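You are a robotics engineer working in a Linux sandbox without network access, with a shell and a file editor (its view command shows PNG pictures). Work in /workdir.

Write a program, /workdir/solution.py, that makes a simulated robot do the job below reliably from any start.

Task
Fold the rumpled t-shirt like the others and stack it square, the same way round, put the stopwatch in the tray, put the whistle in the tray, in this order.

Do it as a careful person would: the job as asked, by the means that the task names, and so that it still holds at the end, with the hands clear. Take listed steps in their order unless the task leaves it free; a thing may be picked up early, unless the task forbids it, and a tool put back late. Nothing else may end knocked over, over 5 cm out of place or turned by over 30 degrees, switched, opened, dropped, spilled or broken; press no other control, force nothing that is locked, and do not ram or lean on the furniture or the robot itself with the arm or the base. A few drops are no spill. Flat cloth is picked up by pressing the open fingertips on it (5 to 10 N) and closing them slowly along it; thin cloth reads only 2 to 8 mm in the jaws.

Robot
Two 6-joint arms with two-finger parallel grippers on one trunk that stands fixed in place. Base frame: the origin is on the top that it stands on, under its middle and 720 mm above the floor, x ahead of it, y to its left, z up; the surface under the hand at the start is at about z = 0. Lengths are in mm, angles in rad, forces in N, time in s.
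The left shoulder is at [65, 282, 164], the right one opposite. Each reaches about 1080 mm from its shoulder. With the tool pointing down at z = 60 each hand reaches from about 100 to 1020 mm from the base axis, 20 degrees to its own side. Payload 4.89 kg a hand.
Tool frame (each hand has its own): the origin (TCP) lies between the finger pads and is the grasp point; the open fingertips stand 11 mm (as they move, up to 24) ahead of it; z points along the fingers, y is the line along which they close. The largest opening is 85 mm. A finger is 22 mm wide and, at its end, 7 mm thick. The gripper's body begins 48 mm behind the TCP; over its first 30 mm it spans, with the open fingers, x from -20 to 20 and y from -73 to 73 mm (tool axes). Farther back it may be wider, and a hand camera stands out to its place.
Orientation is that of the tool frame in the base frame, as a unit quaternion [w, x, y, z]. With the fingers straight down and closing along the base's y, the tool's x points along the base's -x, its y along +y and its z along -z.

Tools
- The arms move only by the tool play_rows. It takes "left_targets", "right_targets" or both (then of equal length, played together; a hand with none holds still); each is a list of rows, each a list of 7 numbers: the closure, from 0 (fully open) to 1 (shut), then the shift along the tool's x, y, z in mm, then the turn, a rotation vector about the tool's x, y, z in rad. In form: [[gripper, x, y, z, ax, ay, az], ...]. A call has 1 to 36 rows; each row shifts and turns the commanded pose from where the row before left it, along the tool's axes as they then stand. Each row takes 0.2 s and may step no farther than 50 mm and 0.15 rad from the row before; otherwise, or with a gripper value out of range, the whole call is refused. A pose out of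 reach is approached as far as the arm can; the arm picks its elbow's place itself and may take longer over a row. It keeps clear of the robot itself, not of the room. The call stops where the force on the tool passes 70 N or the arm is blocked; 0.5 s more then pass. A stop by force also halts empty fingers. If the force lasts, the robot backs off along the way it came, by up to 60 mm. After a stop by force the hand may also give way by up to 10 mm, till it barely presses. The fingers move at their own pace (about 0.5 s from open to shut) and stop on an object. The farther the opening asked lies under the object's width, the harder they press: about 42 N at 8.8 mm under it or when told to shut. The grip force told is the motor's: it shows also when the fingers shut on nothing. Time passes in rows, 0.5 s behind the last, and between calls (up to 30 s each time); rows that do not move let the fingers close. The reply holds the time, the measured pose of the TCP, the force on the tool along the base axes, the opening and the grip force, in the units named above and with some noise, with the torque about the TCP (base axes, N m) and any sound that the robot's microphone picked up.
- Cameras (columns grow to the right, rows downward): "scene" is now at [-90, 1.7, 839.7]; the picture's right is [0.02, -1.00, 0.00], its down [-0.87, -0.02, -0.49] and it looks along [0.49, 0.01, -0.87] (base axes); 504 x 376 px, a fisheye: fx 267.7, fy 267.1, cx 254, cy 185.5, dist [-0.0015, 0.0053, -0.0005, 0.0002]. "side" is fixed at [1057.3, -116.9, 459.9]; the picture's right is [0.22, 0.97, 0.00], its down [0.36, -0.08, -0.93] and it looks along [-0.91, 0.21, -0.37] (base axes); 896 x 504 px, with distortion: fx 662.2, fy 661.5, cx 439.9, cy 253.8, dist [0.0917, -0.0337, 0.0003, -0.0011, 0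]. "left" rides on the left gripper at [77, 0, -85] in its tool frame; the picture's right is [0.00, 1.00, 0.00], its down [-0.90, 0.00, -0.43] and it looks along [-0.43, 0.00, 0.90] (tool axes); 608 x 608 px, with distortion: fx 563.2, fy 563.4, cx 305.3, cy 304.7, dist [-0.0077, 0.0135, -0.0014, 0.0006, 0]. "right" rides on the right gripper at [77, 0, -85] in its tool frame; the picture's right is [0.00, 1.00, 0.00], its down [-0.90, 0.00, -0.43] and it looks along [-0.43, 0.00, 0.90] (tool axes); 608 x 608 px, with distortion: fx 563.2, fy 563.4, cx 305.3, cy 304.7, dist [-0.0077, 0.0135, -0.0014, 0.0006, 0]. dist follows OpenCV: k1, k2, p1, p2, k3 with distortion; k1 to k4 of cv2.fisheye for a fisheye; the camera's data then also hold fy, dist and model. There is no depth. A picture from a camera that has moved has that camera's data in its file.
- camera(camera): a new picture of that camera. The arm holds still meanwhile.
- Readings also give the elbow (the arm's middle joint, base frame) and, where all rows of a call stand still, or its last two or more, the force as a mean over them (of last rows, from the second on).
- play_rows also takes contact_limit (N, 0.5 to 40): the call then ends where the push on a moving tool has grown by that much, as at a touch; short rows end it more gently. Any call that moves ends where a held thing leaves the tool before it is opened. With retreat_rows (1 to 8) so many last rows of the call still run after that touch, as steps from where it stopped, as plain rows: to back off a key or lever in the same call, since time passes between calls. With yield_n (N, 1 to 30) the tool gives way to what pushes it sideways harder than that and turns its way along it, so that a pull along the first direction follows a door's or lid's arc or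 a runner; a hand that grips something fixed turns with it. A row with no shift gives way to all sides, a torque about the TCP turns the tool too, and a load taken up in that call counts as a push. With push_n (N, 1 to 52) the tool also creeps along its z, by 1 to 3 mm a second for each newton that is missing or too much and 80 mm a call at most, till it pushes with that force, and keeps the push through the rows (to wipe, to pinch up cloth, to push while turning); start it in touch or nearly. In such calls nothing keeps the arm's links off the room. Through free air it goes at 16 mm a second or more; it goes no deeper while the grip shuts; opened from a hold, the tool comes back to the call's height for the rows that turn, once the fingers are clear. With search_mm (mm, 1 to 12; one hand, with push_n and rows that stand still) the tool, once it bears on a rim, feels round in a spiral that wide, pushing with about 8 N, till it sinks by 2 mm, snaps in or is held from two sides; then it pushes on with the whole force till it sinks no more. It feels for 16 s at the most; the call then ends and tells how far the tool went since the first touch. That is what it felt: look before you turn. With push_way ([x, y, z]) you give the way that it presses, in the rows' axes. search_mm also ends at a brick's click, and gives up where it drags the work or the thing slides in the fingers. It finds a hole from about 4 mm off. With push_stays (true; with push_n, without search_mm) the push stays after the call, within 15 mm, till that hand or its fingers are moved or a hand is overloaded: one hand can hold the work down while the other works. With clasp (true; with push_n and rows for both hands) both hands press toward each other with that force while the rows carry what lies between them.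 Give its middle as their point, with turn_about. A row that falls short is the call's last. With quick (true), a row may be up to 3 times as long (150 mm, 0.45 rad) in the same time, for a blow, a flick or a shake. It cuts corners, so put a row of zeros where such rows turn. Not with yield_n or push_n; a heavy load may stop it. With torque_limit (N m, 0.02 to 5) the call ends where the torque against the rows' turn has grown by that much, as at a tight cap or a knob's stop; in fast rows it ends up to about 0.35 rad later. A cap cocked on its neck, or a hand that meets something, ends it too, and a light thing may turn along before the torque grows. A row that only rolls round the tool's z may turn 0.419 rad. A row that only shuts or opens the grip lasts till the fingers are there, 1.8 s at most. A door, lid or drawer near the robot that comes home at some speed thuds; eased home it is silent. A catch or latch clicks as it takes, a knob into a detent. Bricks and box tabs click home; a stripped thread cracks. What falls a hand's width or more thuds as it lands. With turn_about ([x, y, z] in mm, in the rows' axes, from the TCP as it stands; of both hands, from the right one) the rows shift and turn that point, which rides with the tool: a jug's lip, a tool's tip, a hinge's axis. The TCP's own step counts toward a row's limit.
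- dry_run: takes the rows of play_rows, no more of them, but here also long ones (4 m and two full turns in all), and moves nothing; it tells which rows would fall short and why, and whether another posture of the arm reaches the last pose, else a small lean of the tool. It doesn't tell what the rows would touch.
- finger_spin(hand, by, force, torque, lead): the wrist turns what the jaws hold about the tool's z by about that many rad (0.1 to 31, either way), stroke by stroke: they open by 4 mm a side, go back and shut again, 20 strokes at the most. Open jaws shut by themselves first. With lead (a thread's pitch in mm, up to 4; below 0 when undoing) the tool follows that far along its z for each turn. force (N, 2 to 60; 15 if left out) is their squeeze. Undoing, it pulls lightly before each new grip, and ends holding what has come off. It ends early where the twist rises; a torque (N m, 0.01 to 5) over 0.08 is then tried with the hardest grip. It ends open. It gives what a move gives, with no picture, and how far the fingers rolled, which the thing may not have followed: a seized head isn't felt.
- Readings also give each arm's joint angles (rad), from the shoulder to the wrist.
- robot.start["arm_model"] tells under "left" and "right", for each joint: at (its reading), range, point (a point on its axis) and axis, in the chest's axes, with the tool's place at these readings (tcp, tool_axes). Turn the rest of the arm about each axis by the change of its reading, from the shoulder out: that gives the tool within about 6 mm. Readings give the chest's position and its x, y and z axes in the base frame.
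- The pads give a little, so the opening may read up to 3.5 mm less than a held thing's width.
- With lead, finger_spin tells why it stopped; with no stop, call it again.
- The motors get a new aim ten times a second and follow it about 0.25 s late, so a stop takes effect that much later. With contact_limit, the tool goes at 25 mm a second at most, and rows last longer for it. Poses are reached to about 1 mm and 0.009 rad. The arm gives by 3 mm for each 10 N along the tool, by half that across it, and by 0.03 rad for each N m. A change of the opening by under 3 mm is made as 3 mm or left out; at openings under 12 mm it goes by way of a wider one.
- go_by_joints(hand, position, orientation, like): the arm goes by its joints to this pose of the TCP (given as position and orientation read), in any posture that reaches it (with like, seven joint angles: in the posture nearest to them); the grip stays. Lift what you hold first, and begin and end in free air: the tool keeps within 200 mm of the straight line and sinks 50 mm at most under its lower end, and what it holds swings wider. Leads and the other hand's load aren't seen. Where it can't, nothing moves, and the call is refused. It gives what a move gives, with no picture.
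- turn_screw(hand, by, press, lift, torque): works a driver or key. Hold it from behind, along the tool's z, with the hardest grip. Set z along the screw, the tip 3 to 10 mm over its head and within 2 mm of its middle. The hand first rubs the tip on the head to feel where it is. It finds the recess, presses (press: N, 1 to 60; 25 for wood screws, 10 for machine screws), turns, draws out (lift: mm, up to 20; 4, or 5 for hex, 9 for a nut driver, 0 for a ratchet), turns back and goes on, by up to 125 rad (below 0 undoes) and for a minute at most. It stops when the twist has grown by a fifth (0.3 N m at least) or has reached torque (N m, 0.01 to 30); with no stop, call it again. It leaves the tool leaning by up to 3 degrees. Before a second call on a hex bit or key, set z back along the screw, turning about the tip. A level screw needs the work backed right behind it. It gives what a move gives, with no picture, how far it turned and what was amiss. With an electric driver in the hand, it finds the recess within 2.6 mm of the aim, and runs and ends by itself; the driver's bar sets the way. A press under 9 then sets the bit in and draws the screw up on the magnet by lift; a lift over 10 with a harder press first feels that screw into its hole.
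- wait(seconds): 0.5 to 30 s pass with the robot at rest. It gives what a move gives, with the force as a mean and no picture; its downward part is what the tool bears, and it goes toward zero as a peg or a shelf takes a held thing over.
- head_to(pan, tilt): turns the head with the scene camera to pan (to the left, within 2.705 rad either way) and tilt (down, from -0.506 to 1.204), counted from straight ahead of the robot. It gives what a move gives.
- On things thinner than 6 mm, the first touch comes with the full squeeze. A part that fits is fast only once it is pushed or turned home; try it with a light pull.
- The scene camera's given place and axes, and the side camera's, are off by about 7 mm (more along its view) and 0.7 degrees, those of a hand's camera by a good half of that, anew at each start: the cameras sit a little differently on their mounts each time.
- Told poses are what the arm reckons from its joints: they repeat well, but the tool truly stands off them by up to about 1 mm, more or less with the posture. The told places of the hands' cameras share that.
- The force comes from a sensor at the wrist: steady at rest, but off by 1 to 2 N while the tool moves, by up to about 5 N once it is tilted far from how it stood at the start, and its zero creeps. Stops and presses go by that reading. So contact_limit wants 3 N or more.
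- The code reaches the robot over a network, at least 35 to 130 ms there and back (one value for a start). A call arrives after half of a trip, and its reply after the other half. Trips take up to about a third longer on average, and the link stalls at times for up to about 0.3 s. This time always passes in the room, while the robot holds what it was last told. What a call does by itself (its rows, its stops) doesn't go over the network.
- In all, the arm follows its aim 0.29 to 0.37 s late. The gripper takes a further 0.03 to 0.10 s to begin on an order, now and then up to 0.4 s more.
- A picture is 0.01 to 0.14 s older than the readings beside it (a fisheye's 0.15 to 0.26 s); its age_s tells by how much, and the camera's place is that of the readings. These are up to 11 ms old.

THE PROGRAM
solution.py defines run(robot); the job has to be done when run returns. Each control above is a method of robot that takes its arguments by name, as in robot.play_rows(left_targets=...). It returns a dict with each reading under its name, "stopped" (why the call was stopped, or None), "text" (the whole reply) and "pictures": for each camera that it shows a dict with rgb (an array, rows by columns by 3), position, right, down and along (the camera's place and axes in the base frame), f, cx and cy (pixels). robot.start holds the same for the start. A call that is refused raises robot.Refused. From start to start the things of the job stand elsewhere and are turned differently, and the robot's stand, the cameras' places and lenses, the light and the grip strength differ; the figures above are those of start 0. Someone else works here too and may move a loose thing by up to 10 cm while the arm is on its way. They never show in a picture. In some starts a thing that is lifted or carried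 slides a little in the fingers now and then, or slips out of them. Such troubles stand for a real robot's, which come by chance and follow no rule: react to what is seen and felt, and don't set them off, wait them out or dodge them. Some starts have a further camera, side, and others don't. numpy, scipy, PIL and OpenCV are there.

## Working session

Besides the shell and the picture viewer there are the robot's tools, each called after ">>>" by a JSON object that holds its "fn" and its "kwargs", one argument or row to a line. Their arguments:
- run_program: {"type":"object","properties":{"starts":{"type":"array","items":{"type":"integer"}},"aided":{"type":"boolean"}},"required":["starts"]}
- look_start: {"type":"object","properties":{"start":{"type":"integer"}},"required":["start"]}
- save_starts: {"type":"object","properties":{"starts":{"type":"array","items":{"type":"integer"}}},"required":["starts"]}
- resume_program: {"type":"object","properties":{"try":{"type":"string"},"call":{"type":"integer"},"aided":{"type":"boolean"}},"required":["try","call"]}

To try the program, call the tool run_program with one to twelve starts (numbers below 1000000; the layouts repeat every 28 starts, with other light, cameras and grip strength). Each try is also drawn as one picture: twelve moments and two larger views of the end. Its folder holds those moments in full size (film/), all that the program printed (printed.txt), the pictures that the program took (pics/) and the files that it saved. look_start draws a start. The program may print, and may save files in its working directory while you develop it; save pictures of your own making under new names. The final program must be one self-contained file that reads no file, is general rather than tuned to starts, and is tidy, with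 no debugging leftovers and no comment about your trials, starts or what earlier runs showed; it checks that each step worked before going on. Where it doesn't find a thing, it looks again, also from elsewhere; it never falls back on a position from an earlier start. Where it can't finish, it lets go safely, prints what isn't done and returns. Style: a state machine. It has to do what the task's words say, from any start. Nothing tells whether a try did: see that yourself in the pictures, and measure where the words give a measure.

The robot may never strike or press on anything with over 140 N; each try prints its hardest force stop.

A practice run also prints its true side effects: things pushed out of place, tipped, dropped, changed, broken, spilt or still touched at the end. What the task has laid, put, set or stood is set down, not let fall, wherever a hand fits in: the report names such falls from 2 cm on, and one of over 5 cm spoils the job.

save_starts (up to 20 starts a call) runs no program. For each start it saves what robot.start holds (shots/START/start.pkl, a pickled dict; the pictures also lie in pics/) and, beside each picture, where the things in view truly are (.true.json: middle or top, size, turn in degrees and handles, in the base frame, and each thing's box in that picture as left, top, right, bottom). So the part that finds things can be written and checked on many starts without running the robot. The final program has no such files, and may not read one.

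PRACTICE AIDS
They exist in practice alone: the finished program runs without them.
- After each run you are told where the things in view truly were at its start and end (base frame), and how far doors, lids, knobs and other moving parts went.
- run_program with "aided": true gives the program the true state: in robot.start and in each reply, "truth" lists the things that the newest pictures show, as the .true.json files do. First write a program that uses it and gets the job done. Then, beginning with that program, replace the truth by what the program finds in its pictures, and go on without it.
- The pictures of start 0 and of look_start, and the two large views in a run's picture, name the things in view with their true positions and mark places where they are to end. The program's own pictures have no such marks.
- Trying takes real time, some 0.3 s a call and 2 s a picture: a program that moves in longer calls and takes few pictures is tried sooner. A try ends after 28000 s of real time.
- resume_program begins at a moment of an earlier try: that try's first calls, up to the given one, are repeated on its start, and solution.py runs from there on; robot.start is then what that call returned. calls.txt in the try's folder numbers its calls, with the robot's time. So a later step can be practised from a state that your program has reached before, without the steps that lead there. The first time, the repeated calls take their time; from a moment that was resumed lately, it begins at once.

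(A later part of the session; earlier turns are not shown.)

View /workdir/v/a.png

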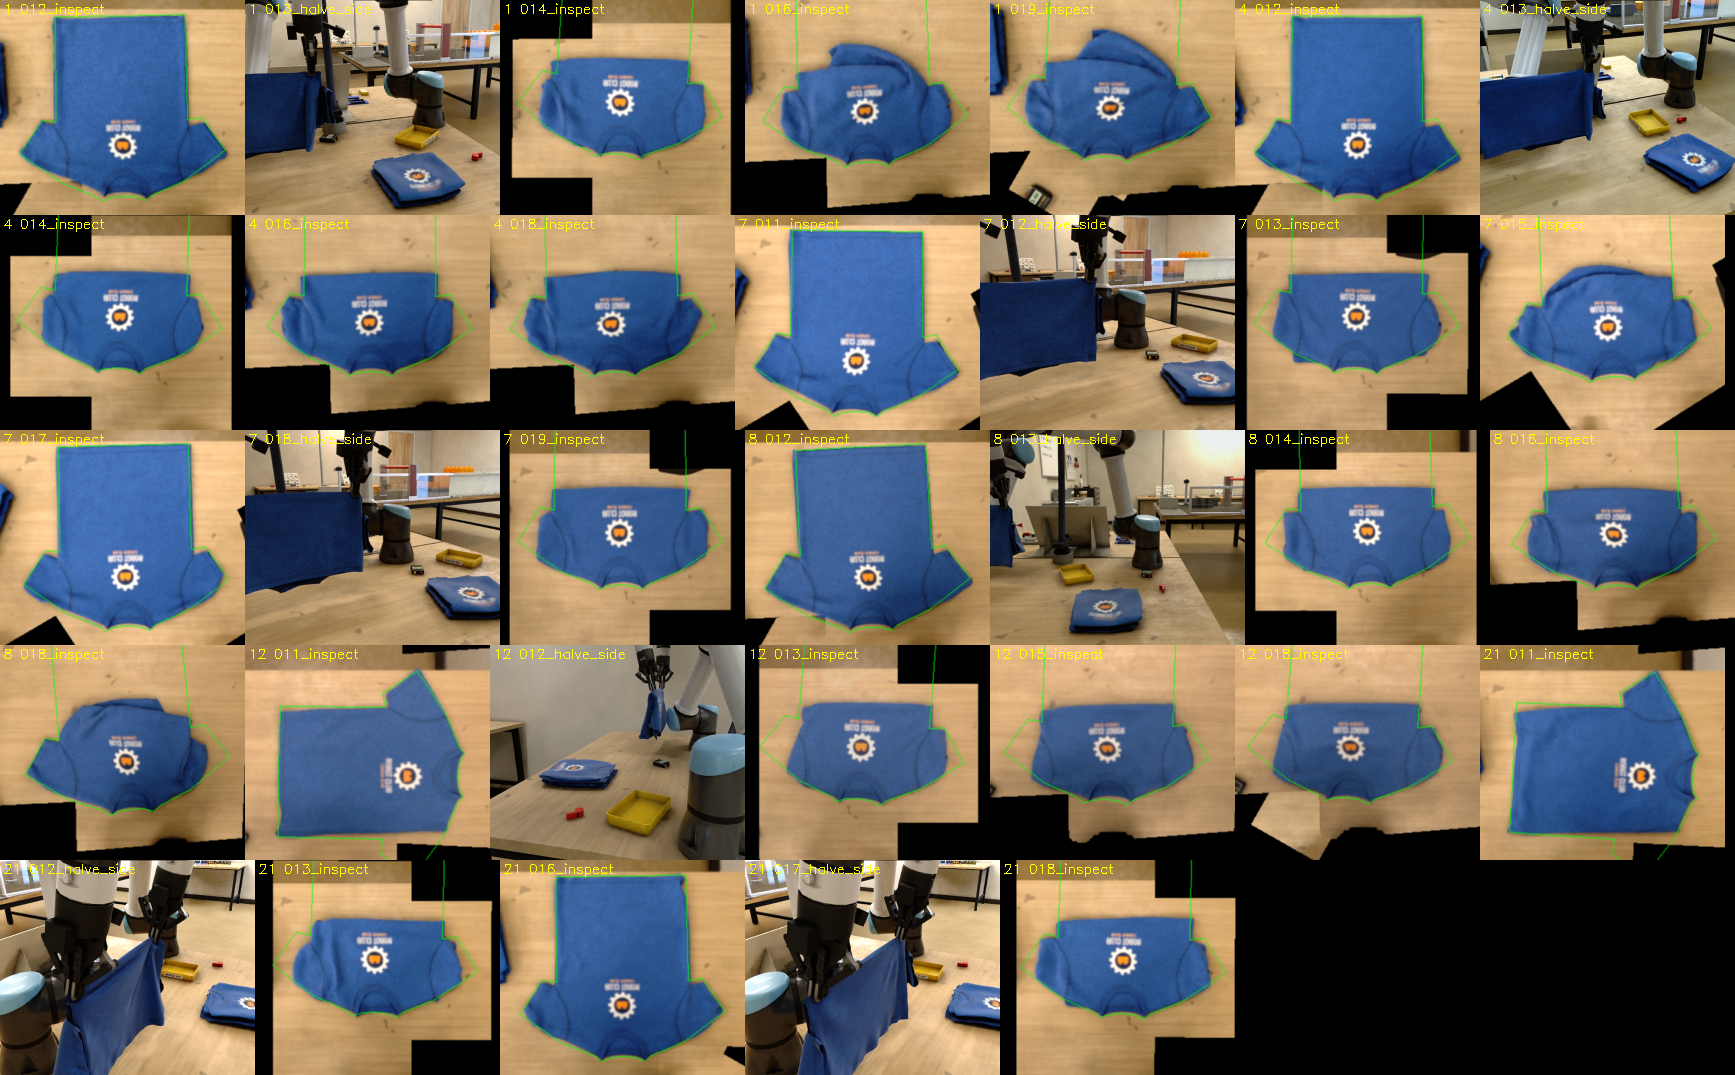

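View /workdir/v/b.png

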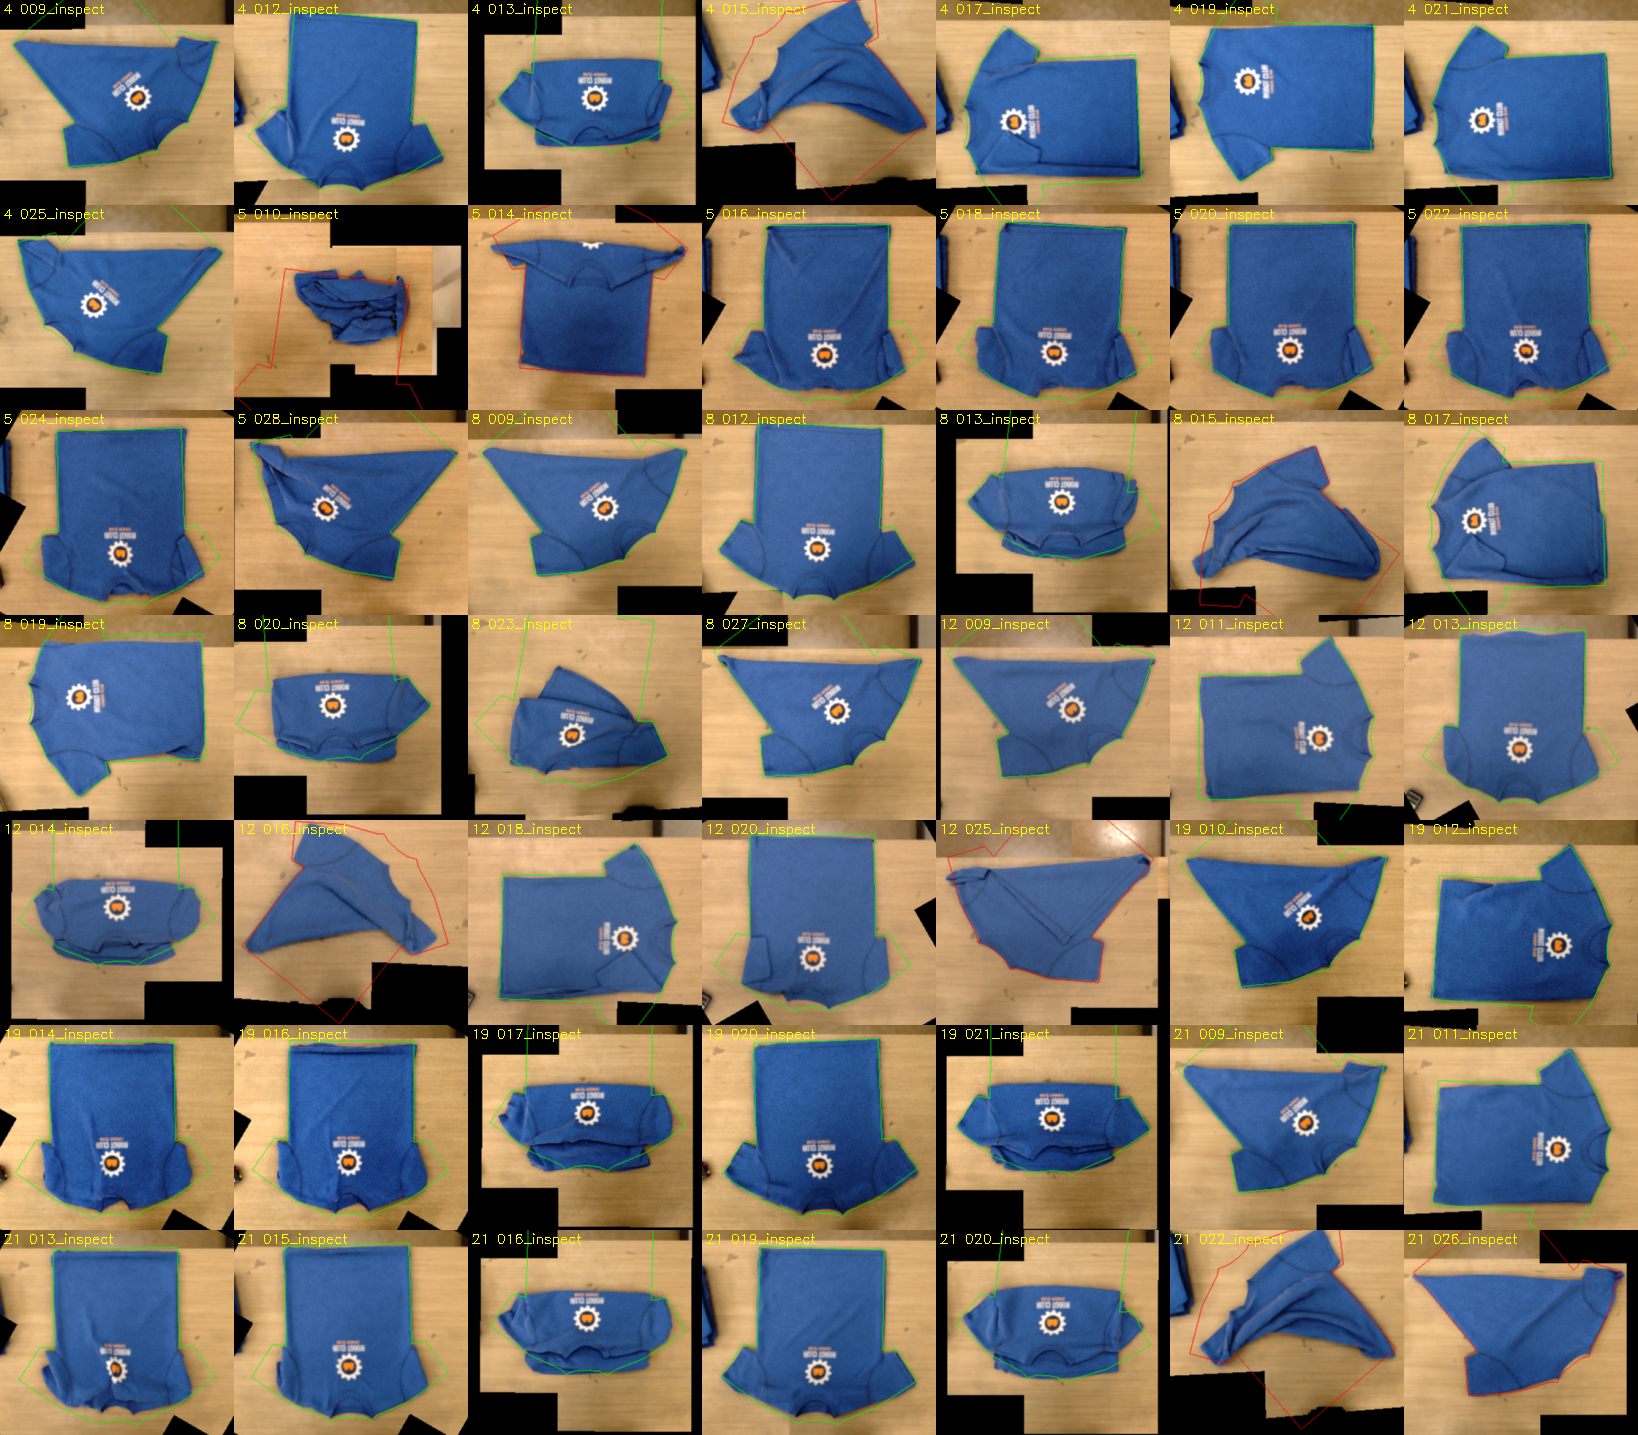

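```bash
cd /workdir; wc -l src/*; cat src/p0_head.py src/p1_kin.py src/p2_arms.py
```

```text
   60 src/p0_head.py
  212 src/p1_kin.py
  188 src/p2_arms.py
  263 src/p3_vision.py
  163 src/p4_shirt.py
  217 src/p5_skills.py
  390 src/p6_job.py
   20 src/p9_dev.py
 1513 total
"""Folds the rumpled t-shirt onto its pile, then puts the stopwatch and the whistle in the tray.

Lengths are in mm and headings in degrees, in the base frame. A pose is (position, rotation matrix).
"""
import contextlib
import itertools
import math
import pickle  #DEV
import time  #DEV
from collections import Counter, namedtuple

import cv2
import numpy as np
from scipy.spatial import cKDTree
from scipy.spatial.transform import Rotation


class Setback(Exception):
    """A step didn't go as planned."""


def note(*a):  #DEV
    with open("log.txt", "a") as f:  #DEV
        print(*[np.round(x, 2).tolist() if isinstance(x, (np.ndarray, float, np.floating)) else x for x in a], file=f)  #DEV
#DEV
#DEV
def unit(angle):
    return np.array([math.cos(math.radians(angle)), math.sin(math.radians(angle))])


def heading(vector):
    return math.degrees(math.atan2(vector[1], vector[0]))


def wrap(angle, period=360):
    return (angle + period / 2) % period - period / 2


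def norm(vectors):
    return np.linalg.norm(vectors, axis=-1)


def dot(a, b):
    return (a * b).sum(-1)


def at_height(points, z):
    points = np.asarray(points, float)[..., :2]
    return np.concatenate([points, np.full(points.shape[:-1] + (1,), float(z))], -1)


def rectangle(centre, angle, length, width):
    """Corners and edge middles of a rectangle whose length lies along the heading `angle`."""
    steps = np.array([(1, 1), (0, 1), (-1, 1), (-1, 0), (-1, -1), (0, -1), (1, -1), (1, 0)])
    return np.asarray(centre) + steps @ np.array([unit(angle) * length / 2, unit(angle + 90) * width / 2])


def turn_between(a, b):
    return Rotation.from_matrix(a.T @ b).as_rotvec()


# ---------------------------------------------------------------- the arms' geometry

HANDS = ("left", "right")
OTHER = {"left": "right", "right": "left"}
MIRROR = {"left": np.array([1.0, -1.0, 1.0]), "right": np.ones(3)}
UP = np.array([0.0, 0.0, 1.0])
SHOULDER = np.array([60.0, -420.0, 164.0])
UPPER_ARM, FOREARM, SIDE_STEP, WRIST, TOOL = 425.0, 392.0, 134.0, 100.0, 242.0
JOINT_RANGE = np.array([[-2.96, 2.96], [-1.65, 1.95], [0.03, 2.86], [-1.15, 4.76], [0.25, 2.9], [-3.05, 3.05]])
LINKS = np.array([[9, 0], [0, 1], [1, 2], [2, 3], [3, 4], [4, 5], [5, 6], [6, 7], [8, 8]])
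LINK_RADII = np.array([70.0, 65, 55, 62, 45, 48, 48, 48, 25])
MAST = np.array([[[0.0, 0, 0], [-90, 0, 840]], [[0, 0, 40], [70, 0, 90]]])
CAMERA_PLACE = np.array([77.0, 0.0, -85.0])
CAMERA_AXES = np.array([[0, 1, 0], [-0.9026, 0, -0.4305], [-0.4305, 0, 0.9026]])
WIDE = 85.0


def swing_axes(swing):
    zero = np.zeros_like(swing)
    return np.stack([np.cos(swing), np.sin(swing), zero], -1), np.stack([-np.sin(swing), np.cos(swing), zero], -1)


def pose_of_joints(hand, joints):
    swing, lift, elbow, bend, side, roll = joints
    out, across = swing_axes(swing)
    pitch = bend - lift - elbow
    wrist = math.cos(pitch) * out + math.sin(pitch) * UP
    z = math.cos(side) * across + math.sin(side) * (math.sin(pitch) * out - math.cos(pitch) * UP)
    x = -math.cos(roll) * wrist - math.sin(roll) * np.cross(z, wrist)
    place = SHOULDER + SIDE_STEP * across + WRIST * wrist + TOOL * z
    for length, angle in ((UPPER_ARM, lift), (FOREARM, lift + elbow)):
        place = place + length * (math.sin(angle) * out + math.cos(angle) * UP)
    x, z = x * MIRROR[hand], z * MIRROR[hand]
    return place * MIRROR[hand], np.stack([x, np.cross(z, x), z], 1)


def distances(first, second, samples=7):
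    """Distances between the segments (..., n, 2, 3) and the segments (..., m, 2, 3), as (..., n, m)."""
    start = second[..., None, :, 0, :]
    along = second[..., None, :, 1, :] - start
    squared = dot(along, along) + 1e-6
    nearest = np.inf
    for t in np.linspace(0, 1, samples):
        offset = ((1 - t) * first[..., 0, :] + t * first[..., 1, :])[..., None, :] - start
        offset = offset - np.clip(dot(offset, along) / squared, 0, 1)[..., None] * along
        nearest = np.minimum(nearest, dot(offset, offset))
    return np.sqrt(nearest)


class Postures:
    """One arm at many tool poses: its joints, its links, and the mm that it has to spare at each."""

    def __init__(self, hand, places, frames):
        self.places, self.frames = np.reshape(places, (-1, 3)), np.reshape(frames, (-1, 3, 3))
        place, x, z = (v * MIRROR[hand] for v in (self.places, self.frames[..., 0], self.frames[..., 2]))
        flange = place - TOOL * z
        offset = flange - SHOULDER
        radius = norm(offset[:, :2])
        swing = np.arctan2(offset[:, 1], offset[:, 0]) - np.arcsin(SIDE_STEP / np.maximum(radius, SIDE_STEP))
        out, across = swing_axes(swing)
        pitch = np.arctan2(dot(z, out), -z[:, 2])
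        wrist = np.cos(pitch)[:, None] * out + np.sin(pitch)[:, None] * UP
        knuckle = flange - WRIST * wrist
        far, high = dot(knuckle - SHOULDER, out), knuckle[:, 2] - SHOULDER[2]
        cosine = np.clip((far**2 + high**2 - UPPER_ARM**2 - FOREARM**2) / (2 * UPPER_ARM * FOREARM), -1, 1)
        bend = np.arccos(cosine)
        lift = np.arctan2(far, high) - np.arctan2(FOREARM * np.sin(bend), UPPER_ARM + FOREARM * cosine)
        roll = np.arctan2(dot(np.cross(-wrist, x), z), -dot(wrist, x))
        side = np.arccos(np.clip(dot(z, across), -1, 1))
        self.joints = np.stack([swing, lift, bend, pitch + lift + bend, side, roll], -1)
        elbow = SHOULDER + UPPER_ARM * (np.sin(lift)[:, None] * out + np.cos(lift)[:, None] * UP)
        shoulder = np.broadcast_to(SHOULDER, place.shape)
        points = np.stack([shoulder, shoulder + 138 * across, elbow + 138 * across, elbow + 7 * across,
                           knuckle - 127 * across, knuckle, flange, place - 60 * z, place + 77 * x - 95 * z,
                           shoulder * [1, 1, 0]], 1) * MIRROR[hand]
        self.links = points[:, LINKS]
        slack = np.minimum(self.joints - JOINT_RANGE[:, 0], JOINT_RANGE[:, 1] - self.joints).min(1)
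        mast = distances(self.links, MAST) - LINK_RADII[:, None]
        own = distances(self.links[:, 5:], self.links[:, :3], 4) - LINK_RADII[5:, None] - LINK_RADII[:3]
        self.spare = np.min([400 * slack - 20, radius - 160, UPPER_ARM + FOREARM - 8 - np.hypot(far, high),
                             mast.min((1, 2)) - 40, own.min((1, 2)) - 45, points[:, 8, 2] - 35], 0)

    def gaps(self, other, mine=slice(None), theirs=slice(None)):
        """The mm to spare between the two arms, for each pair of their postures."""
        apart = distances(self.links[mine, None, 2:], other.links[None, theirs, 1:])
        return (apart - LINK_RADII[2:, None] - LINK_RADII[1:]).min((2, 3)) - 42


def crossing(hand, places):
    """The cost of reaching over to the other arm's side."""
    return np.maximum(0, places[..., 1] * MIRROR[hand][1]) / 120


def finger_frames(ahead, lean, pitch, flipped):
    """Fingers down and closing along `ahead`; their tips pitch toward `ahead` and lean to its left."""
    ahead, lean, pitch = np.broadcast_arrays(ahead, lean, pitch)
    tilt = Rotation.from_euler("ZYX", np.stack([ahead, -pitch, lean], -1), degrees=True)
    return (tilt * Rotation.from_euler("ZY", [90 + 180 * flipped, 180], degrees=True)).as_matrix()


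def tool_place(tips, frames, gap):
    """Where the TCP is when the fingertips stand around `tips`, with their lowest edge at its height."""
    reach = math.sqrt(57.15**2 - (gap / 2 - 6)**2) - 32.8
    raised = 9 * np.abs(frames[..., 2, 0]) + (gap / 2 + 7) * np.abs(frames[..., 2, 1])
    return tips + raised[..., None] * UP - reach * frames[..., 2]


# A station on a way: the fingertips of one or two hands, the heading that they close along,
# the pitch that they should have, and how much that pitch matters.
Station = namedtuple("Station", "tips ahead pitch weight", defaults=(0.0, 1.0))
Way = namedtuple("Way", "grips poses spare cost")
UPRIGHT = 300.0
LEANS, PITCHES = (grid.ravel() for grid in np.meshgrid([-39.0, -26, -13, 0, 13, 26, 39], np.arange(-45.0, 46, 15)))
TILT_CHANGE = ((LEANS[:, None] - LEANS)**2 + (PITCHES[:, None] - PITCHES)**2 / 2) / 900


def crowding(spare):
    return np.maximum(0, 20 - spare) / 8 + np.maximum(0, 2 - spare)


def plan_way(stations, rolls, holding):
    """Picks hands, sides for their cameras and tilts so that the arms have room at all stations.

    `rolls` are the wrists' present angles; `holding` maps a fingertip point's index to a grip
    (hand, flipped) that is given already.
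    """
    count = len(stations[0].tips)
    choices = [tuple(zip(hands, flips)) for hands in itertools.permutations(HANDS, count)
               for flips in itertools.product((0, 1), repeat=count)]
    choices = [choice for choice in choices if all(choice[i][:len(grip)] == grip for i, grip in holding.items())]
    tracks = {}
    for index, (hand, flipped) in {entry for choice in choices for entry in enumerate(choice)}:
        track = []
        for station in stations:
            frames = finger_frames(np.broadcast_to(station.ahead, count)[index], LEANS, PITCHES, flipped)
            postures = Postures(hand, tool_place(np.array(station.tips[index]), frames, 0), frames)
            cost = (LEANS / 30)**2 + station.weight * ((PITCHES - station.pitch) / 30)**2 + crowding(postures.spare)
            if rolls and not track:
                cost = cost + 0.3 * np.abs(postures.joints[:, 5] - rolls[hand])
            kept = np.argsort(cost)[:24]
            track.append((postures, kept, cost[kept]))
        tracks[index, (hand, flipped)] = track
    return min((best_tilts(choice, [tracks[entry] for entry in enumerate(choice)]) for choice in choices),
               key=lambda way: way.cost)


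def best_tilts(grips, tracks):
    """The cheapest run of tilts along the stations, by dynamic programming."""
    def change(track, k):
        (before, kept_before, _), (after, kept, _) = track[k - 1], track[k]
        jump = np.abs(before.joints[kept_before, None, 5] - after.joints[kept, 5]) > 2.6
        return TILT_CHANGE[np.ix_(kept_before, kept)] + 500 * jump

    paired = len(tracks) == 2
    totals, gaps = [], []
    for k, station in enumerate(zip(*tracks)):
        (first, kept, cost), (second, other_kept, other_cost) = station[0], station[-1]
        gaps.append(first.gaps(second, kept, other_kept) if paired else np.full((len(kept), 1), 200.0))
        total = cost[:, None] + crowding(gaps[-1]) + (other_cost if paired else 0)
        if totals:
            reached = (totals[-1][:, None] + change(tracks[0], k)[..., None]).min(0)
            total = total + ((reached[..., None] + change(tracks[1], k)).min(1) if paired else reached)
        totals.append(total)
    poses, spare, onward = [], 200.0, 0
    for k in reversed(range(len(totals))):
        picks = np.unravel_index(np.argmin(totals[k] + onward), totals[k].shape)
        poses.insert(0, {})
        for (hand, _), track, pick in zip(grips, tracks, picks):
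            postures, kept, _ = track[k]
            poses[0][hand] = postures.places[kept[pick]], postures.frames[kept[pick]]
            spare = min(spare, postures.spare[kept[pick]], gaps[k][picks])
        if k:
            onward = change(tracks[0], k)[:, picks[0], None] + (change(tracks[1], k)[:, picks[1]] if paired else 0)
    cost = totals[-1].min()
    return Way(grips, poses, spare if cost < 400 else -200.0, cost)


def in_hand_picture(x, y):
    """Whether these directions (over the distance along the view) are in a hand's picture, beside its open fingers."""
    return (np.abs(x) < 0.52) & (np.abs(y) < 0.52) & ((np.abs(x) < 0.33) | (y < 0.14))


def plan_view(hand, points, present, taken=(), other=None):
    """A pose from which the hand's camera sees all the points, near and from above, and its cost.

    It keeps away from the camera places `taken` before, and from the `other` arm's posture if that must stay.
    """
    centre = (points.min(0) + points.max(0)) / 2
    nearest = max(230.0, 1.7 * norm(points - centre).max())
    slants = [(0, 0)] + list(itertools.product(range(0, 360, 60), (12, 25, 40)))
    angles = np.array([(way, 180 - slant, roll) for way, slant in slants for roll in range(0, 360, 30)])
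    ranges = np.repeat(nearest * np.array([1.0, 1.15, 1.35]), len(angles))
    angles = np.tile(angles, (3, 1))
    cameras = Rotation.from_euler("ZYZ", angles, degrees=True).as_matrix()
    eyes = centre - ranges[:, None] * cameras[..., 2]
    frames = cameras @ CAMERA_AXES
    postures = Postures(hand, eyes - frames @ CAMERA_PLACE, frames)
    local = (points - eyes[:, None]) @ cameras
    rays = np.stack(np.broadcast_arrays(eyes[:, None], points), 2)
    hidden = (distances(postures.links[:, :5], rays) < LINK_RADII[:5, None] + 10).any(1)
    missed = hidden | ~in_hand_picture(local[..., 0] / local[..., 2], local[..., 1] / local[..., 2])
    travel = np.abs(postures.joints - present.joints).max(1)
    cost = 25 * missed.mean(1) + ((180 - angles[:, 1]) / 16)**2 + 2 * ranges / nearest + 0.8 * travel
    cost += crowding(postures.spare - 10) + np.maximum(0, 125 - postures.places[:, 2]) + crossing(hand, postures.places)
    if other is not None:
        cost += crowding(postures.gaps(other)[:, 0] - 10)
    for eye in taken:
        cost += 12 * (norm(eyes - eye) < 0.3 * nearest)
    best = np.argmin(cost)
    return (postures.places[best], Rotation.from_matrix(frames[best]).as_matrix()), cost[best]


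# ---------------------------------------------------------------- moving the arms

ROW_SHIFT, ROW_TURN, ROWS_A_CALL = 48.0, 0.145, 36
TRAVEL_HEIGHT = 135.0


def blend(start, end, share):
    """The aim (place, frame, gap) that lies this share of the way between two aims."""
    turn = Rotation.from_rotvec(turn_between(start[1], end[1]) * share).as_matrix()
    return start[0] + (end[0] - start[0]) * share, start[1] @ turn, start[2] + (end[2] - start[2]) * share


def rows_needed(start, end, speed=ROW_SHIFT):
    return max(norm(end[0] - start[0]) / speed, norm(turn_between(start[1], end[1])) / ROW_TURN)


class Arms:
    """Turns poses in the base frame into rows, and keeps the newest readings."""

    def __init__(self, robot):
        self.robot = robot
        self.reading = robot.start
        self.aim = {hand: (*self.pose(hand), min(WIDE, self.opening(hand))) for hand in HANDS}

    def pose(self, hand):
        w, x, y, z = self.reading[hand + "_orientation"]
        return np.array(self.reading[hand + "_position"], float), Rotation.from_quat([x, y, z, w]).as_matrix()

    def posture(self, hand):
        return Postures(hand, *self.pose(hand))

    def opening(self, hand):
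        return self.reading[hand + "_opening"]

    def force(self, hand):
        return np.array(self.reading[hand + "_contact_force"], float)

    def rolls(self):
        return {hand: self.posture(hand).joints[0, 5] for hand in HANDS}

    def play(self, steps, **options):
        """Plays one row for each step {hand: aim}. Tells whether a touch that was asked for ended them."""
        for first in range(0, len(steps), ROWS_A_CALL):
            rows = {hand: [] for hand in steps[0]}
            for step in steps[first:first + ROWS_A_CALL]:
                for hand, (place, frame, gap) in step.items():
                    here, axes, _ = self.aim[hand]
                    row = [np.clip(1 - gap / WIDE, 0, 1), *(place - here) @ axes, *turn_between(axes, frame)]
                    rows[hand].append([float(value) for value in row])
                    self.aim[hand] = place, frame, gap
            try:
                self.reading = self.robot.play_rows(**{hand + "_targets": rows[hand] for hand in rows}, **options)
                trouble = self.reading["stopped"]
            except self.robot.Refused as refusal:
                trouble = f"refused: {refusal}"
            note("  rows", len(steps), "t", self.reading["time"], *[x for h in rows for x in ("|", h[0], np.round(self.pose(h)[0]), self.force(h), self.opening(h))], *[s for s in self.reading["text"].split("\n") if "short by" in s or "sound" in s])  #DEV
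            if not trouble and max(norm(self.aim[hand][0] - self.pose(hand)[0]) for hand in rows) > 15:
                trouble = "an arm fell short"
            if trouble:
                note("  TROUBLE", trouble)  #DEV
                self.aim.update({hand: (*self.pose(hand), self.aim[hand][2]) for hand in rows})
                if "contact_limit" in options and "left the tool" not in trouble:
                    return True
                raise Setback(trouble)
        return False

    def trace(self, legs, speed=ROW_SHIFT, rounded=False):
        """Steps along the legs {hand: (place, frame[, gap])}; if `rounded`, at an even pace through their ends."""
        corners = [{hand: self.aim[hand] for hand in HANDS if any(hand in leg for leg in legs)}]
        times = [0.0]
        for leg in legs:
            last = corners[-1]
            corners.append({hand: (*leg.get(hand, aim), aim[2])[:3] for hand, aim in last.items()})
            rows = max(1e-3, *(rows_needed(last[hand], corners[-1][hand], speed) for hand in last))
            times.append(times[-1] + (rows if rounded else math.ceil(rows)))
        steps = []
        for moment in np.linspace(0, times[-1], math.ceil(times[-1]) + 1)[1:]:
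            k = min(np.searchsorted(times, moment - 1e-9), len(legs))
            share = (moment - times[k - 1]) / (times[k] - times[k - 1])
            steps.append({hand: blend(corners[k - 1][hand], corners[k][hand], share) for hand in corners[0]})
        return steps

    def move(self, *legs, speed=ROW_SHIFT, **options):
        return self.play(self.trace(legs, speed), **options)

    def carry(self, legs, speed=42.0, sway=5):
        """Moves hanging cloth: the pace changes over `sway` rows, one swing of it, so that it hangs still."""
        steps = self.trace(legs, speed, rounded=True)
        padded = [{hand: self.aim[hand] for hand in steps[0]}] * (sway - 1) + steps + steps[-1:] * (sway - 1)
        eased = [{} for _ in range(len(steps) + sway - 1)]
        for (k, step), hand in itertools.product(enumerate(eased), steps[0]):
            places, frames, gaps = zip(*(near[hand] for near in padded[k:k + sway]))
            step[hand] = np.mean(places, 0), Rotation.from_matrix(np.array(frames)).mean().as_matrix(), gaps[-1]
        self.play(eased)

    def shifted(self, hands, shift=(0, 0, 0), gap=None):
        """A leg that shifts these hands from their aims, and sets their gap if one is given."""
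        return {hand: (self.aim[hand][0] + shift, self.aim[hand][1], self.aim[hand][2] if gap is None else gap)
                for hand in hands}

    def courses(self, hand, goal):
        """Runs of aims, one for each row, that take a hand to a goal: the direct one first, then ever wider detours."""
        start, rest = self.aim[hand], self.resting_aims(hand)[-1]
        leaving, arriving = swung_out(hand, start), swung_out(hand, goal)
        for between in ([], [leaving, arriving], [rest], [leaving, rest, arriving]):
            stops = [start, *between, goal]
            legs = [{hand: (*aim[:2], goal[2])} for ends in zip(stops, stops[1:]) for aim in arc(hand, *ends)]
            yield [start] + [step[hand] for step in self.trace(legs, rounded=True)]

    def travel(self, goals, alone=False):
        """Takes hands through free air to their goals {hand: aim}. Unless they go `alone`, the other may make way."""
        choices = [list(self.courses(hand, goals.get(hand, self.aim[hand]))) if hand in goals or not alone
                   else [[self.aim[hand]]] for hand in HANDS]
        routes = []
        for courses in sorted(itertools.product(*choices), key=lambda both: sum(map(len, both))):
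            routes.append(interleave(*courses))
            if routes[-1][1] > -3:
                break
        steps, spare = max(routes, key=lambda route: route[1])
        if len(routes) > 1: note("  routes", np.round([r[1] for r in routes]), len(steps))  #DEV
        if spare < -25:
            raise Setback("no free way for the arms")
        self.play(steps)

    def resting_aims(self, hand):
        """Aims for an idle hand, ever farther out to its side."""
        roll = np.clip(self.rolls()[hand], -2.2, 2.2)
        return [(*pose_of_joints(hand, (swing, -0.05, 1.85, 1.8, math.pi / 2, roll)), self.aim[hand][2])
                for swing in (0.55, 0.3, 0.05, -0.2, -0.45, -0.7)]

    def rest(self, step):
        self.travel({hand: self.resting_aims(hand)[step] for hand in HANDS})

    def out_of_the_way(self, hand, poses, points=None):
        """An aim for this hand that is clear of the other at its poses, and of that one's view of the points."""
        aims = [self.aim[hand]] + self.resting_aims(hand)
        idle = postures_at(hand, aims)
        spare = idle.gaps(postures_at(OTHER[hand], poses)).min(1)
        if points is not None:
            rays = np.stack(np.broadcast_arrays(poses[0][0] + poses[0][1] @ CAMERA_PLACE, points), 1)
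            spare = np.minimum(spare, (distances(idle.links[:, 3:], rays) - LINK_RADII[3:, None]).min((1, 2)) - 40)
        return aims[np.argmax(np.minimum(spare, 25))]

    def send(self, hand, aim, later=(), points=None):
        """Takes one hand to an aim, with the other out of its way there and at its later poses."""
        self.travel({hand: aim, OTHER[hand]: self.out_of_the_way(OTHER[hand], [aim, *later], points)})


def interleave(left, right):
    """Steps that take both arms along their courses, each waiting where the other must pass, and the mm to spare."""
    first, second = (postures_at(hand, aims) for hand, aims in zip(HANDS, (left, right)))
    spare = np.minimum(np.minimum(first.gaps(second), second.gaps(first).T), np.minimum.outer(first.spare, second.spare) + 10)
    totals = np.pad(1 + crowding(spare), (1, 0), constant_values=np.inf)
    totals[0, 0] = 0
    for i, j in np.ndindex(spare.shape):
        totals[i + 1, j + 1] += min(totals[i, j], totals[i, j + 1], totals[i + 1, j])
    path = [(len(left) - 1, len(right) - 1)]
    while path[0] != (0, 0):
        i, j = path[0]
        path.insert(0, min([(i - 1, j - 1), (i - 1, j), (i, j - 1)], key=lambda cell: totals[cell[0] + 1, cell[1] + 1]))
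    least = min(spare[cell] for cell in path) - min(0, spare[0, 0], spare[-1, -1])
    return [{"left": left[i], "right": right[j]} for i, j in path[1:]], least


def postures_at(hand, aims):
    return Postures(hand, [aim[0] for aim in aims], [aim[1] for aim in aims])


def swung_out(hand, aim):
    joints = postures_at(hand, [aim]).joints[0]
    joints[0] -= np.clip(joints[0] + 0.35, 0, 0.45)
    place, frame = pose_of_joints(hand, joints)
    return at_height(place, max(place[2], TRAVEL_HEIGHT)), frame, aim[2]


def arc(hand, start, end, count=16):
    """Aims from one aim to another with the joints turning evenly, lifted to the travel height on the way."""
    first, last = (Postures(hand, aim[0], aim[1]).joints[0] for aim in (start, end))
    length = norm((end[0] - start[0])[:2])
    aims = []
    for share in np.linspace(0, 1, count + 1)[1:-1]:
        place, frame = pose_of_joints(hand, first + (last - first) * share)
        clear = min(TRAVEL_HEIGHT, start[0][2] + 2 * length * share, end[0][2] + 2 * length * (1 - share))
        place[2] = max(place[2], clear)
        aims.append((place, frame, end[2]))
    return aims + [end]
```

```bash
cd /workdir; cat src/p3_vision.py
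```

```text
# ---------------------------------------------------------------- seeing

WOOD = np.array([160.0, 125.0, 85.0])


class Picture:
    """A picture with its camera model and the parts of the robot that may stand in its view."""

    def __init__(self, camera, data, arms):
        self.rgb = np.asarray(data["rgb"])
        self.eye = np.array(data["position"], float)
        self.axes = np.array([data["right"], data["down"], data["along"]], float)
        self.focal = np.array([data["f"], data.get("fy", data["f"])], float)
        self.middle = np.array([data["cx"], data["cy"]], float)
        self.fisheye = data.get("model") == "fisheye"
        self.dist = np.append(np.ravel(data.get("dist", [])), np.zeros(5))
        self.gap = arms.opening(camera) if camera in HANDS else None
        parts = [([0 * UP, 20 * UP], 50.0), ([0 * UP, 330 * UP], 27.0)]
        for hand in HANDS:
            posture = arms.posture(hand)
            parts += list(zip(posture.links[0], LINK_RADII + 12))[:6 if hand == camera else 9]
            if hand != camera:
                parts.append(([posture.links[0, 7, 1], posture.places[0]], 70.0))
        self.parts, self.radii = (np.array(values) for values in zip(*parts))

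    def project(self, points):
        """The pixels of the points, and whether they are in the picture."""
        local = (points - self.eye) @ self.axes.T
        x, y = (np.clip(local[..., i] / np.maximum(local[..., 2], 1e-3), -4, 4) for i in (0, 1))
        r2, k = x * x + y * y + 1e-12, self.dist
        if self.fisheye:
            t = np.arctan(np.sqrt(r2))
            scale = t * (1 + k[0] * t**2 + k[1] * t**4 + k[2] * t**6 + k[3] * t**8) / np.sqrt(r2)
            bent, inside = (x * scale, y * scale), t < 1.0
        else:
            scale = 1 + k[0] * r2 + k[1] * r2**2 + k[4] * r2**3
            bent = (x * scale + 2 * k[2] * x * y + k[3] * (r2 + 2 * x * x),
                    y * scale + 2 * k[3] * x * y + k[2] * (r2 + 2 * y * y))
            inside = r2 < 0.8
        if self.gap is not None:
            inside &= in_hand_picture(x, y) if self.gap > WIDE - 5 else y < 0.08
        pixels = np.stack(bent, -1) * self.focal + self.middle
        inside &= ((pixels > 1) & (pixels < np.array(self.rgb.shape[1::-1]) - 2)).all(-1)
        return pixels.astype(np.float32), inside

    def unblocked(self, points):
        rays = np.stack(np.broadcast_arrays(self.eye, points.reshape(-1, 3)), 1)
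        return (distances(self.parts, rays, 12) > self.radii[:, None]).all(0).reshape(points.shape[:-1])


def morph(mask, operation, size):
    kernel = cv2.getStructuringElement(cv2.MORPH_ELLIPSE, (int(size) | 1,) * 2)
    return cv2.morphologyEx(mask.astype(np.uint8), operation, kernel) > 0


class TopView:
    """Pictures laid onto a level plane; columns run along the base's x and rows along its y."""

    def __init__(self, low, high, step, z):
        self.low, self.step = np.array(low, float), step
        self.grid = at_height(np.stack(np.meshgrid(*(np.arange(a, b, step) for a, b in zip(low, high))), -1), z)
        self.rgb = np.zeros(self.grid.shape, np.float32)
        self.seen = np.zeros(self.grid.shape[:2], bool)
        self.pictures = []

    @property
    def eyes(self):
        return [picture.eye for picture in self.pictures]

    def at_level(self, z):
        """The same pictures laid onto another plane."""
        top = TopView(self.low, self.grid[-1, -1, :2], self.step, z)
        for picture in self.pictures:
            top.add(picture)
        return top

    def add(self, picture):
        """Fills what is still unseen from a picture, its colours balanced on the table's wood."""
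        pixels, inside = picture.project(self.grid)
        free = picture.unblocked(self.grid[2::4, 2::4]).astype(np.float32)
        inside &= cv2.resize(free, inside.shape[::-1]) > 0.5
        rgb = cv2.remap(cv2.GaussianBlur(picture.rgb, (0, 0), 0.6), pixels, None, cv2.INTER_LINEAR).astype(np.float32)
        r, g, b = cv2.split(rgb)
        wood = inside & (r > g) & (g > 0.6 * r) & (b > 0.5 * g) & (b < 0.9 * g) & (r > 50)
        if wood.sum() > 200:
            gain = WOOD / np.median(rgb[wood], 0)
            rgb *= np.sqrt(gain * gain.mean())
        fresh = inside & ~self.seen
        self.rgb[fresh] = rgb[fresh]
        self.seen |= inside
        self.pictures.append(picture)
        return self

    def world(self, cells):
        return self.low + np.asarray(cells, float) * self.step

    def cells(self, points):
        return np.round((np.asarray(points)[..., :2] - self.low) / self.step).astype(np.int32)

    def sample(self, mask, points):
        cells = np.clip(self.cells(points), 0, np.array(mask.shape[::-1]) - 1)
        return mask[cells[..., 1], cells[..., 0]]

    def inside(self, polygon):
        return cv2.fillPoly(np.zeros(self.seen.shape, np.uint8), [self.cells(polygon)], 1) > 0

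    def distance_to(self, mask):
        return cv2.distanceTransform((~mask).astype(np.uint8), cv2.DIST_L2, 3).astype(float) * self.step

    def blue(self):
        r, g, b = cv2.split(self.rgb)
        core = morph((b > 1.7 * r + 3) & (b > 1.3 * g), cv2.MORPH_OPEN, 3)
        near = self.distance_to(core)
        return self.seen & ((b > 0.92 * r) & (near < 15) | (b > 0.7 * r) & (self.distance_to(near > 40) > 36))

    def yellow(self):
        r, g, b = cv2.split(self.rgb)
        return (b < 0.36 * g) & (g > 0.55 * r) & (g < 1.1 * r) & (r > 45)

    def red(self):
        r, g, b = cv2.split(self.rgb)
        return self.seen & (r > 2.1 * g) & (r > 2.1 * b) & (r - g > 30)

    def grey(self):
        r, _, b = cv2.split(self.rgb)
        return self.seen & (r - b < 42) & ((r < 1.65 * b + 8) | (r < 60)) & (self.distance_to(self.blue()) > 10)

    def blobs(self, mask, least, bridge=8):
        """The patches of a mask that cover at least so many square mm, the largest first."""
        joined = morph(mask, cv2.MORPH_CLOSE, bridge / self.step + 1).astype(np.uint8)
        contours, _ = cv2.findContours(joined, cv2.RETR_EXTERNAL, cv2.CHAIN_APPROX_NONE)
        large = [contour for contour in contours if cv2.contourArea(contour) * self.step**2 >= least]
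        return sorted((Blob(self, contour) for contour in large), key=lambda blob: -blob.area)


class Blob:
    """A patch in a top view, with the smallest rectangle around it."""

    def __init__(self, top, contour):
        self.top = top
        self.outline = top.world(contour[:, 0])
        self.mask = top.inside(self.outline)
        self.points = top.grid[self.mask][:, :2]
        self.area = len(self.points) * top.step**2
        centre, sides, angle = cv2.minAreaRect(self.outline.astype(np.float32))
        self.centre = np.array(centre)
        self.width, self.length = np.sort(sides) + top.step
        self.angle = angle if sides[0] > sides[1] else angle + 90
        self.fill = self.area / (self.width * self.length)

    def cut_off(self):
        """The points of the outline beyond which nothing was seen."""
        unseen = np.pad(~self.top.seen[1:-1, 1:-1], 1, constant_values=True)
        return self.outline[self.top.sample(morph(unseen, cv2.MORPH_DILATE, 5), self.outline)]

    def printed(self):
        r, _, b = cv2.split(self.top.rgb)
        return morph(self.mask, cv2.MORPH_ERODE, 5) & (r > 0.65 * b) & (r > 75)

    def creases(self):
        """The share of the plain cloth that lies in the shade of a wrinkle."""
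        plain = (self.top.distance_to(~self.mask | self.printed()) > 12).astype(np.float32)
        near, wide = (cv2.GaussianBlur(self.top.rgb[..., 2] * plain, (0, 0), size / self.top.step)
                      / (cv2.GaussianBlur(plain, (0, 0), size / self.top.step) + 1e-6) for size in (2.5, 16))
        return np.mean((near < 0.88 * wide)[plain > 0])

    def tip(self, near, outward, within=90):
        """A place to pinch just inside the corner that sticks out farthest that way, near a point."""
        apart = norm(self.points - near)
        points = self.points[apart < apart.min() + within]
        return points[norm(points - points[np.argmax(points @ outward)]) < 28].mean(0)

    def edge(self, start, outward, reach=200):
        """Where a line from a point inside leaves the patch."""
        line = start + np.arange(reach)[:, None] * outward
        inside = np.flatnonzero(self.top.sample(self.mask, line))
        return line[inside[-1]] if len(inside) else line[0]


def find_table_edge(top):
    """The x of the first sharp line that runs across the view, and whether another table adjoins there."""
    shade = np.log(top.rgb + 5)

    def contrast(apart):
        change = np.abs(np.roll(shade, apart, 1) - np.roll(shade, -apart, 1)).sum(-1)
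        seen = np.pad(top.seen[:, 2 * apart:] & top.seen[:, :-2 * apart], ((0, 0), (apart, apart)))
        return np.ma.median(np.ma.array(change, mask=~seen), 0).filled(0)

    sharp = contrast(2)
    if sharp.max() < 0.3:
        raise Setback("the table's edge wasn't found")
    first = np.argmax(sharp > min(0.5, 0.7 * sharp.max()))
    column = first + np.argmax(sharp[first:first + 6])
    return top.low[0] + column * top.step, contrast(8)[column] < 0.6


def tray_mismatch(top, tray):
    """The share of a view that belies a tray at this place."""
    expected = top.inside(rectangle(tray.centre, tray.angle, tray.length, tray.width))
    wrong = top.yellow() & (top.distance_to(expected) > 9) | (top.distance_to(top.yellow()) > 9) & (top.distance_to(~expected) > 9)
    return (wrong & top.seen & ~top.grey() & ~top.red()).sum() / max(1, top.seen.sum())


def find_tray(top):
    return next((blob for blob in top.blobs(top.yellow(), 7000, 14)
                 if 100 < blob.length < 215 and 70 < blob.width < 165 and blob.fill > 0.6), None)


def find_whistle(top):
    red = top.red() & (top.distance_to(top.blue()) > 10)
    return next((blob for blob in top.blobs(red, 200) if 25 < blob.length < 80 and blob.width < 50), None)


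def find_stopwatch(top):
    """A small black case with a paler display, on a bright ground."""
    solid = morph(morph(top.grey(), cv2.MORPH_CLOSE, 7 / top.step), cv2.MORPH_OPEN, 14 / top.step)
    red = top.rgb[..., 0]
    fitting = []
    for blob in top.blobs(solid, 1300):
        if 42 < blob.length < 95 and 33 < blob.width < 72 and blob.fill > 0.65:
            case, display = np.percentile(red[blob.mask], (15, 90))
            ground = np.percentile(top.sample(red * ~solid, blob.centre + 1.6 * (blob.outline - blob.centre)), 35)
            if case < 0.68 * ground and display > 1.4 * case and ground > 95:
                fitting.append(blob)
    return min(fitting, default=None,
               key=lambda blob: abs(blob.length - 62) + abs(blob.width - 48) + len(blob.cut_off()) * top.step)


Logo = namedtuple("Logo", "centre angle")


def find_logo(blob):
    """The middle of the gear on a shirt's chest and the heading from it to the text below, or None."""
    top = blob.top
    r, _, b = cv2.split(top.rgb)
    printed = blob.printed()
    white = (printed & (r < 1.45 * b)).astype(np.float32)
    radii = norm(np.stack(np.meshgrid(*[np.arange(-(48 // top.step), 48 // top.step + 1) * top.step] * 2), -1))
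    gear, beyond = (radii > 21) & (radii < 32), (radii > 39) & (radii < 48)
    likeness = cv2.filter2D(white, -1, gear / gear.sum() - beyond / beyond.sum())
    if likeness.max() < 0.45:
        return None
    centre = top.grid[likeness > 0.9 * likeness.max()][:, :2].mean(0)
    offsets = top.grid[printed][:, :2] - centre
    text = offsets[(norm(offsets) > 44) & (norm(offsets) < 90)]
    if len(text) * top.step**2 < 250 or norm(text.mean(0)) < 25:
        return None
    return Logo(centre, heading(text.mean(0)))


def find_pile(top):
    """The pile of folded shirts; its angle is the heading from the top one's collar to the print on its chest."""
    for blob in top.blobs(top.blue(), 30000):
        chest = top.grid[blob.printed()][:, :2]
        if len(chest) * top.step**2 > 2200 and blob.fill > 0.72 and blob.length < 360:
            toward = heading(chest.mean(0) - blob.centre)
            blob.angle = toward + wrap(blob.angle - toward, 90)
            logo = find_logo(blob)
            if logo and (blob.length > 258 or blob.width > 230):
                blob.centre, blob.angle = logo.centre - 21 * unit(logo.angle), logo.angle
            return blob
    return None
```

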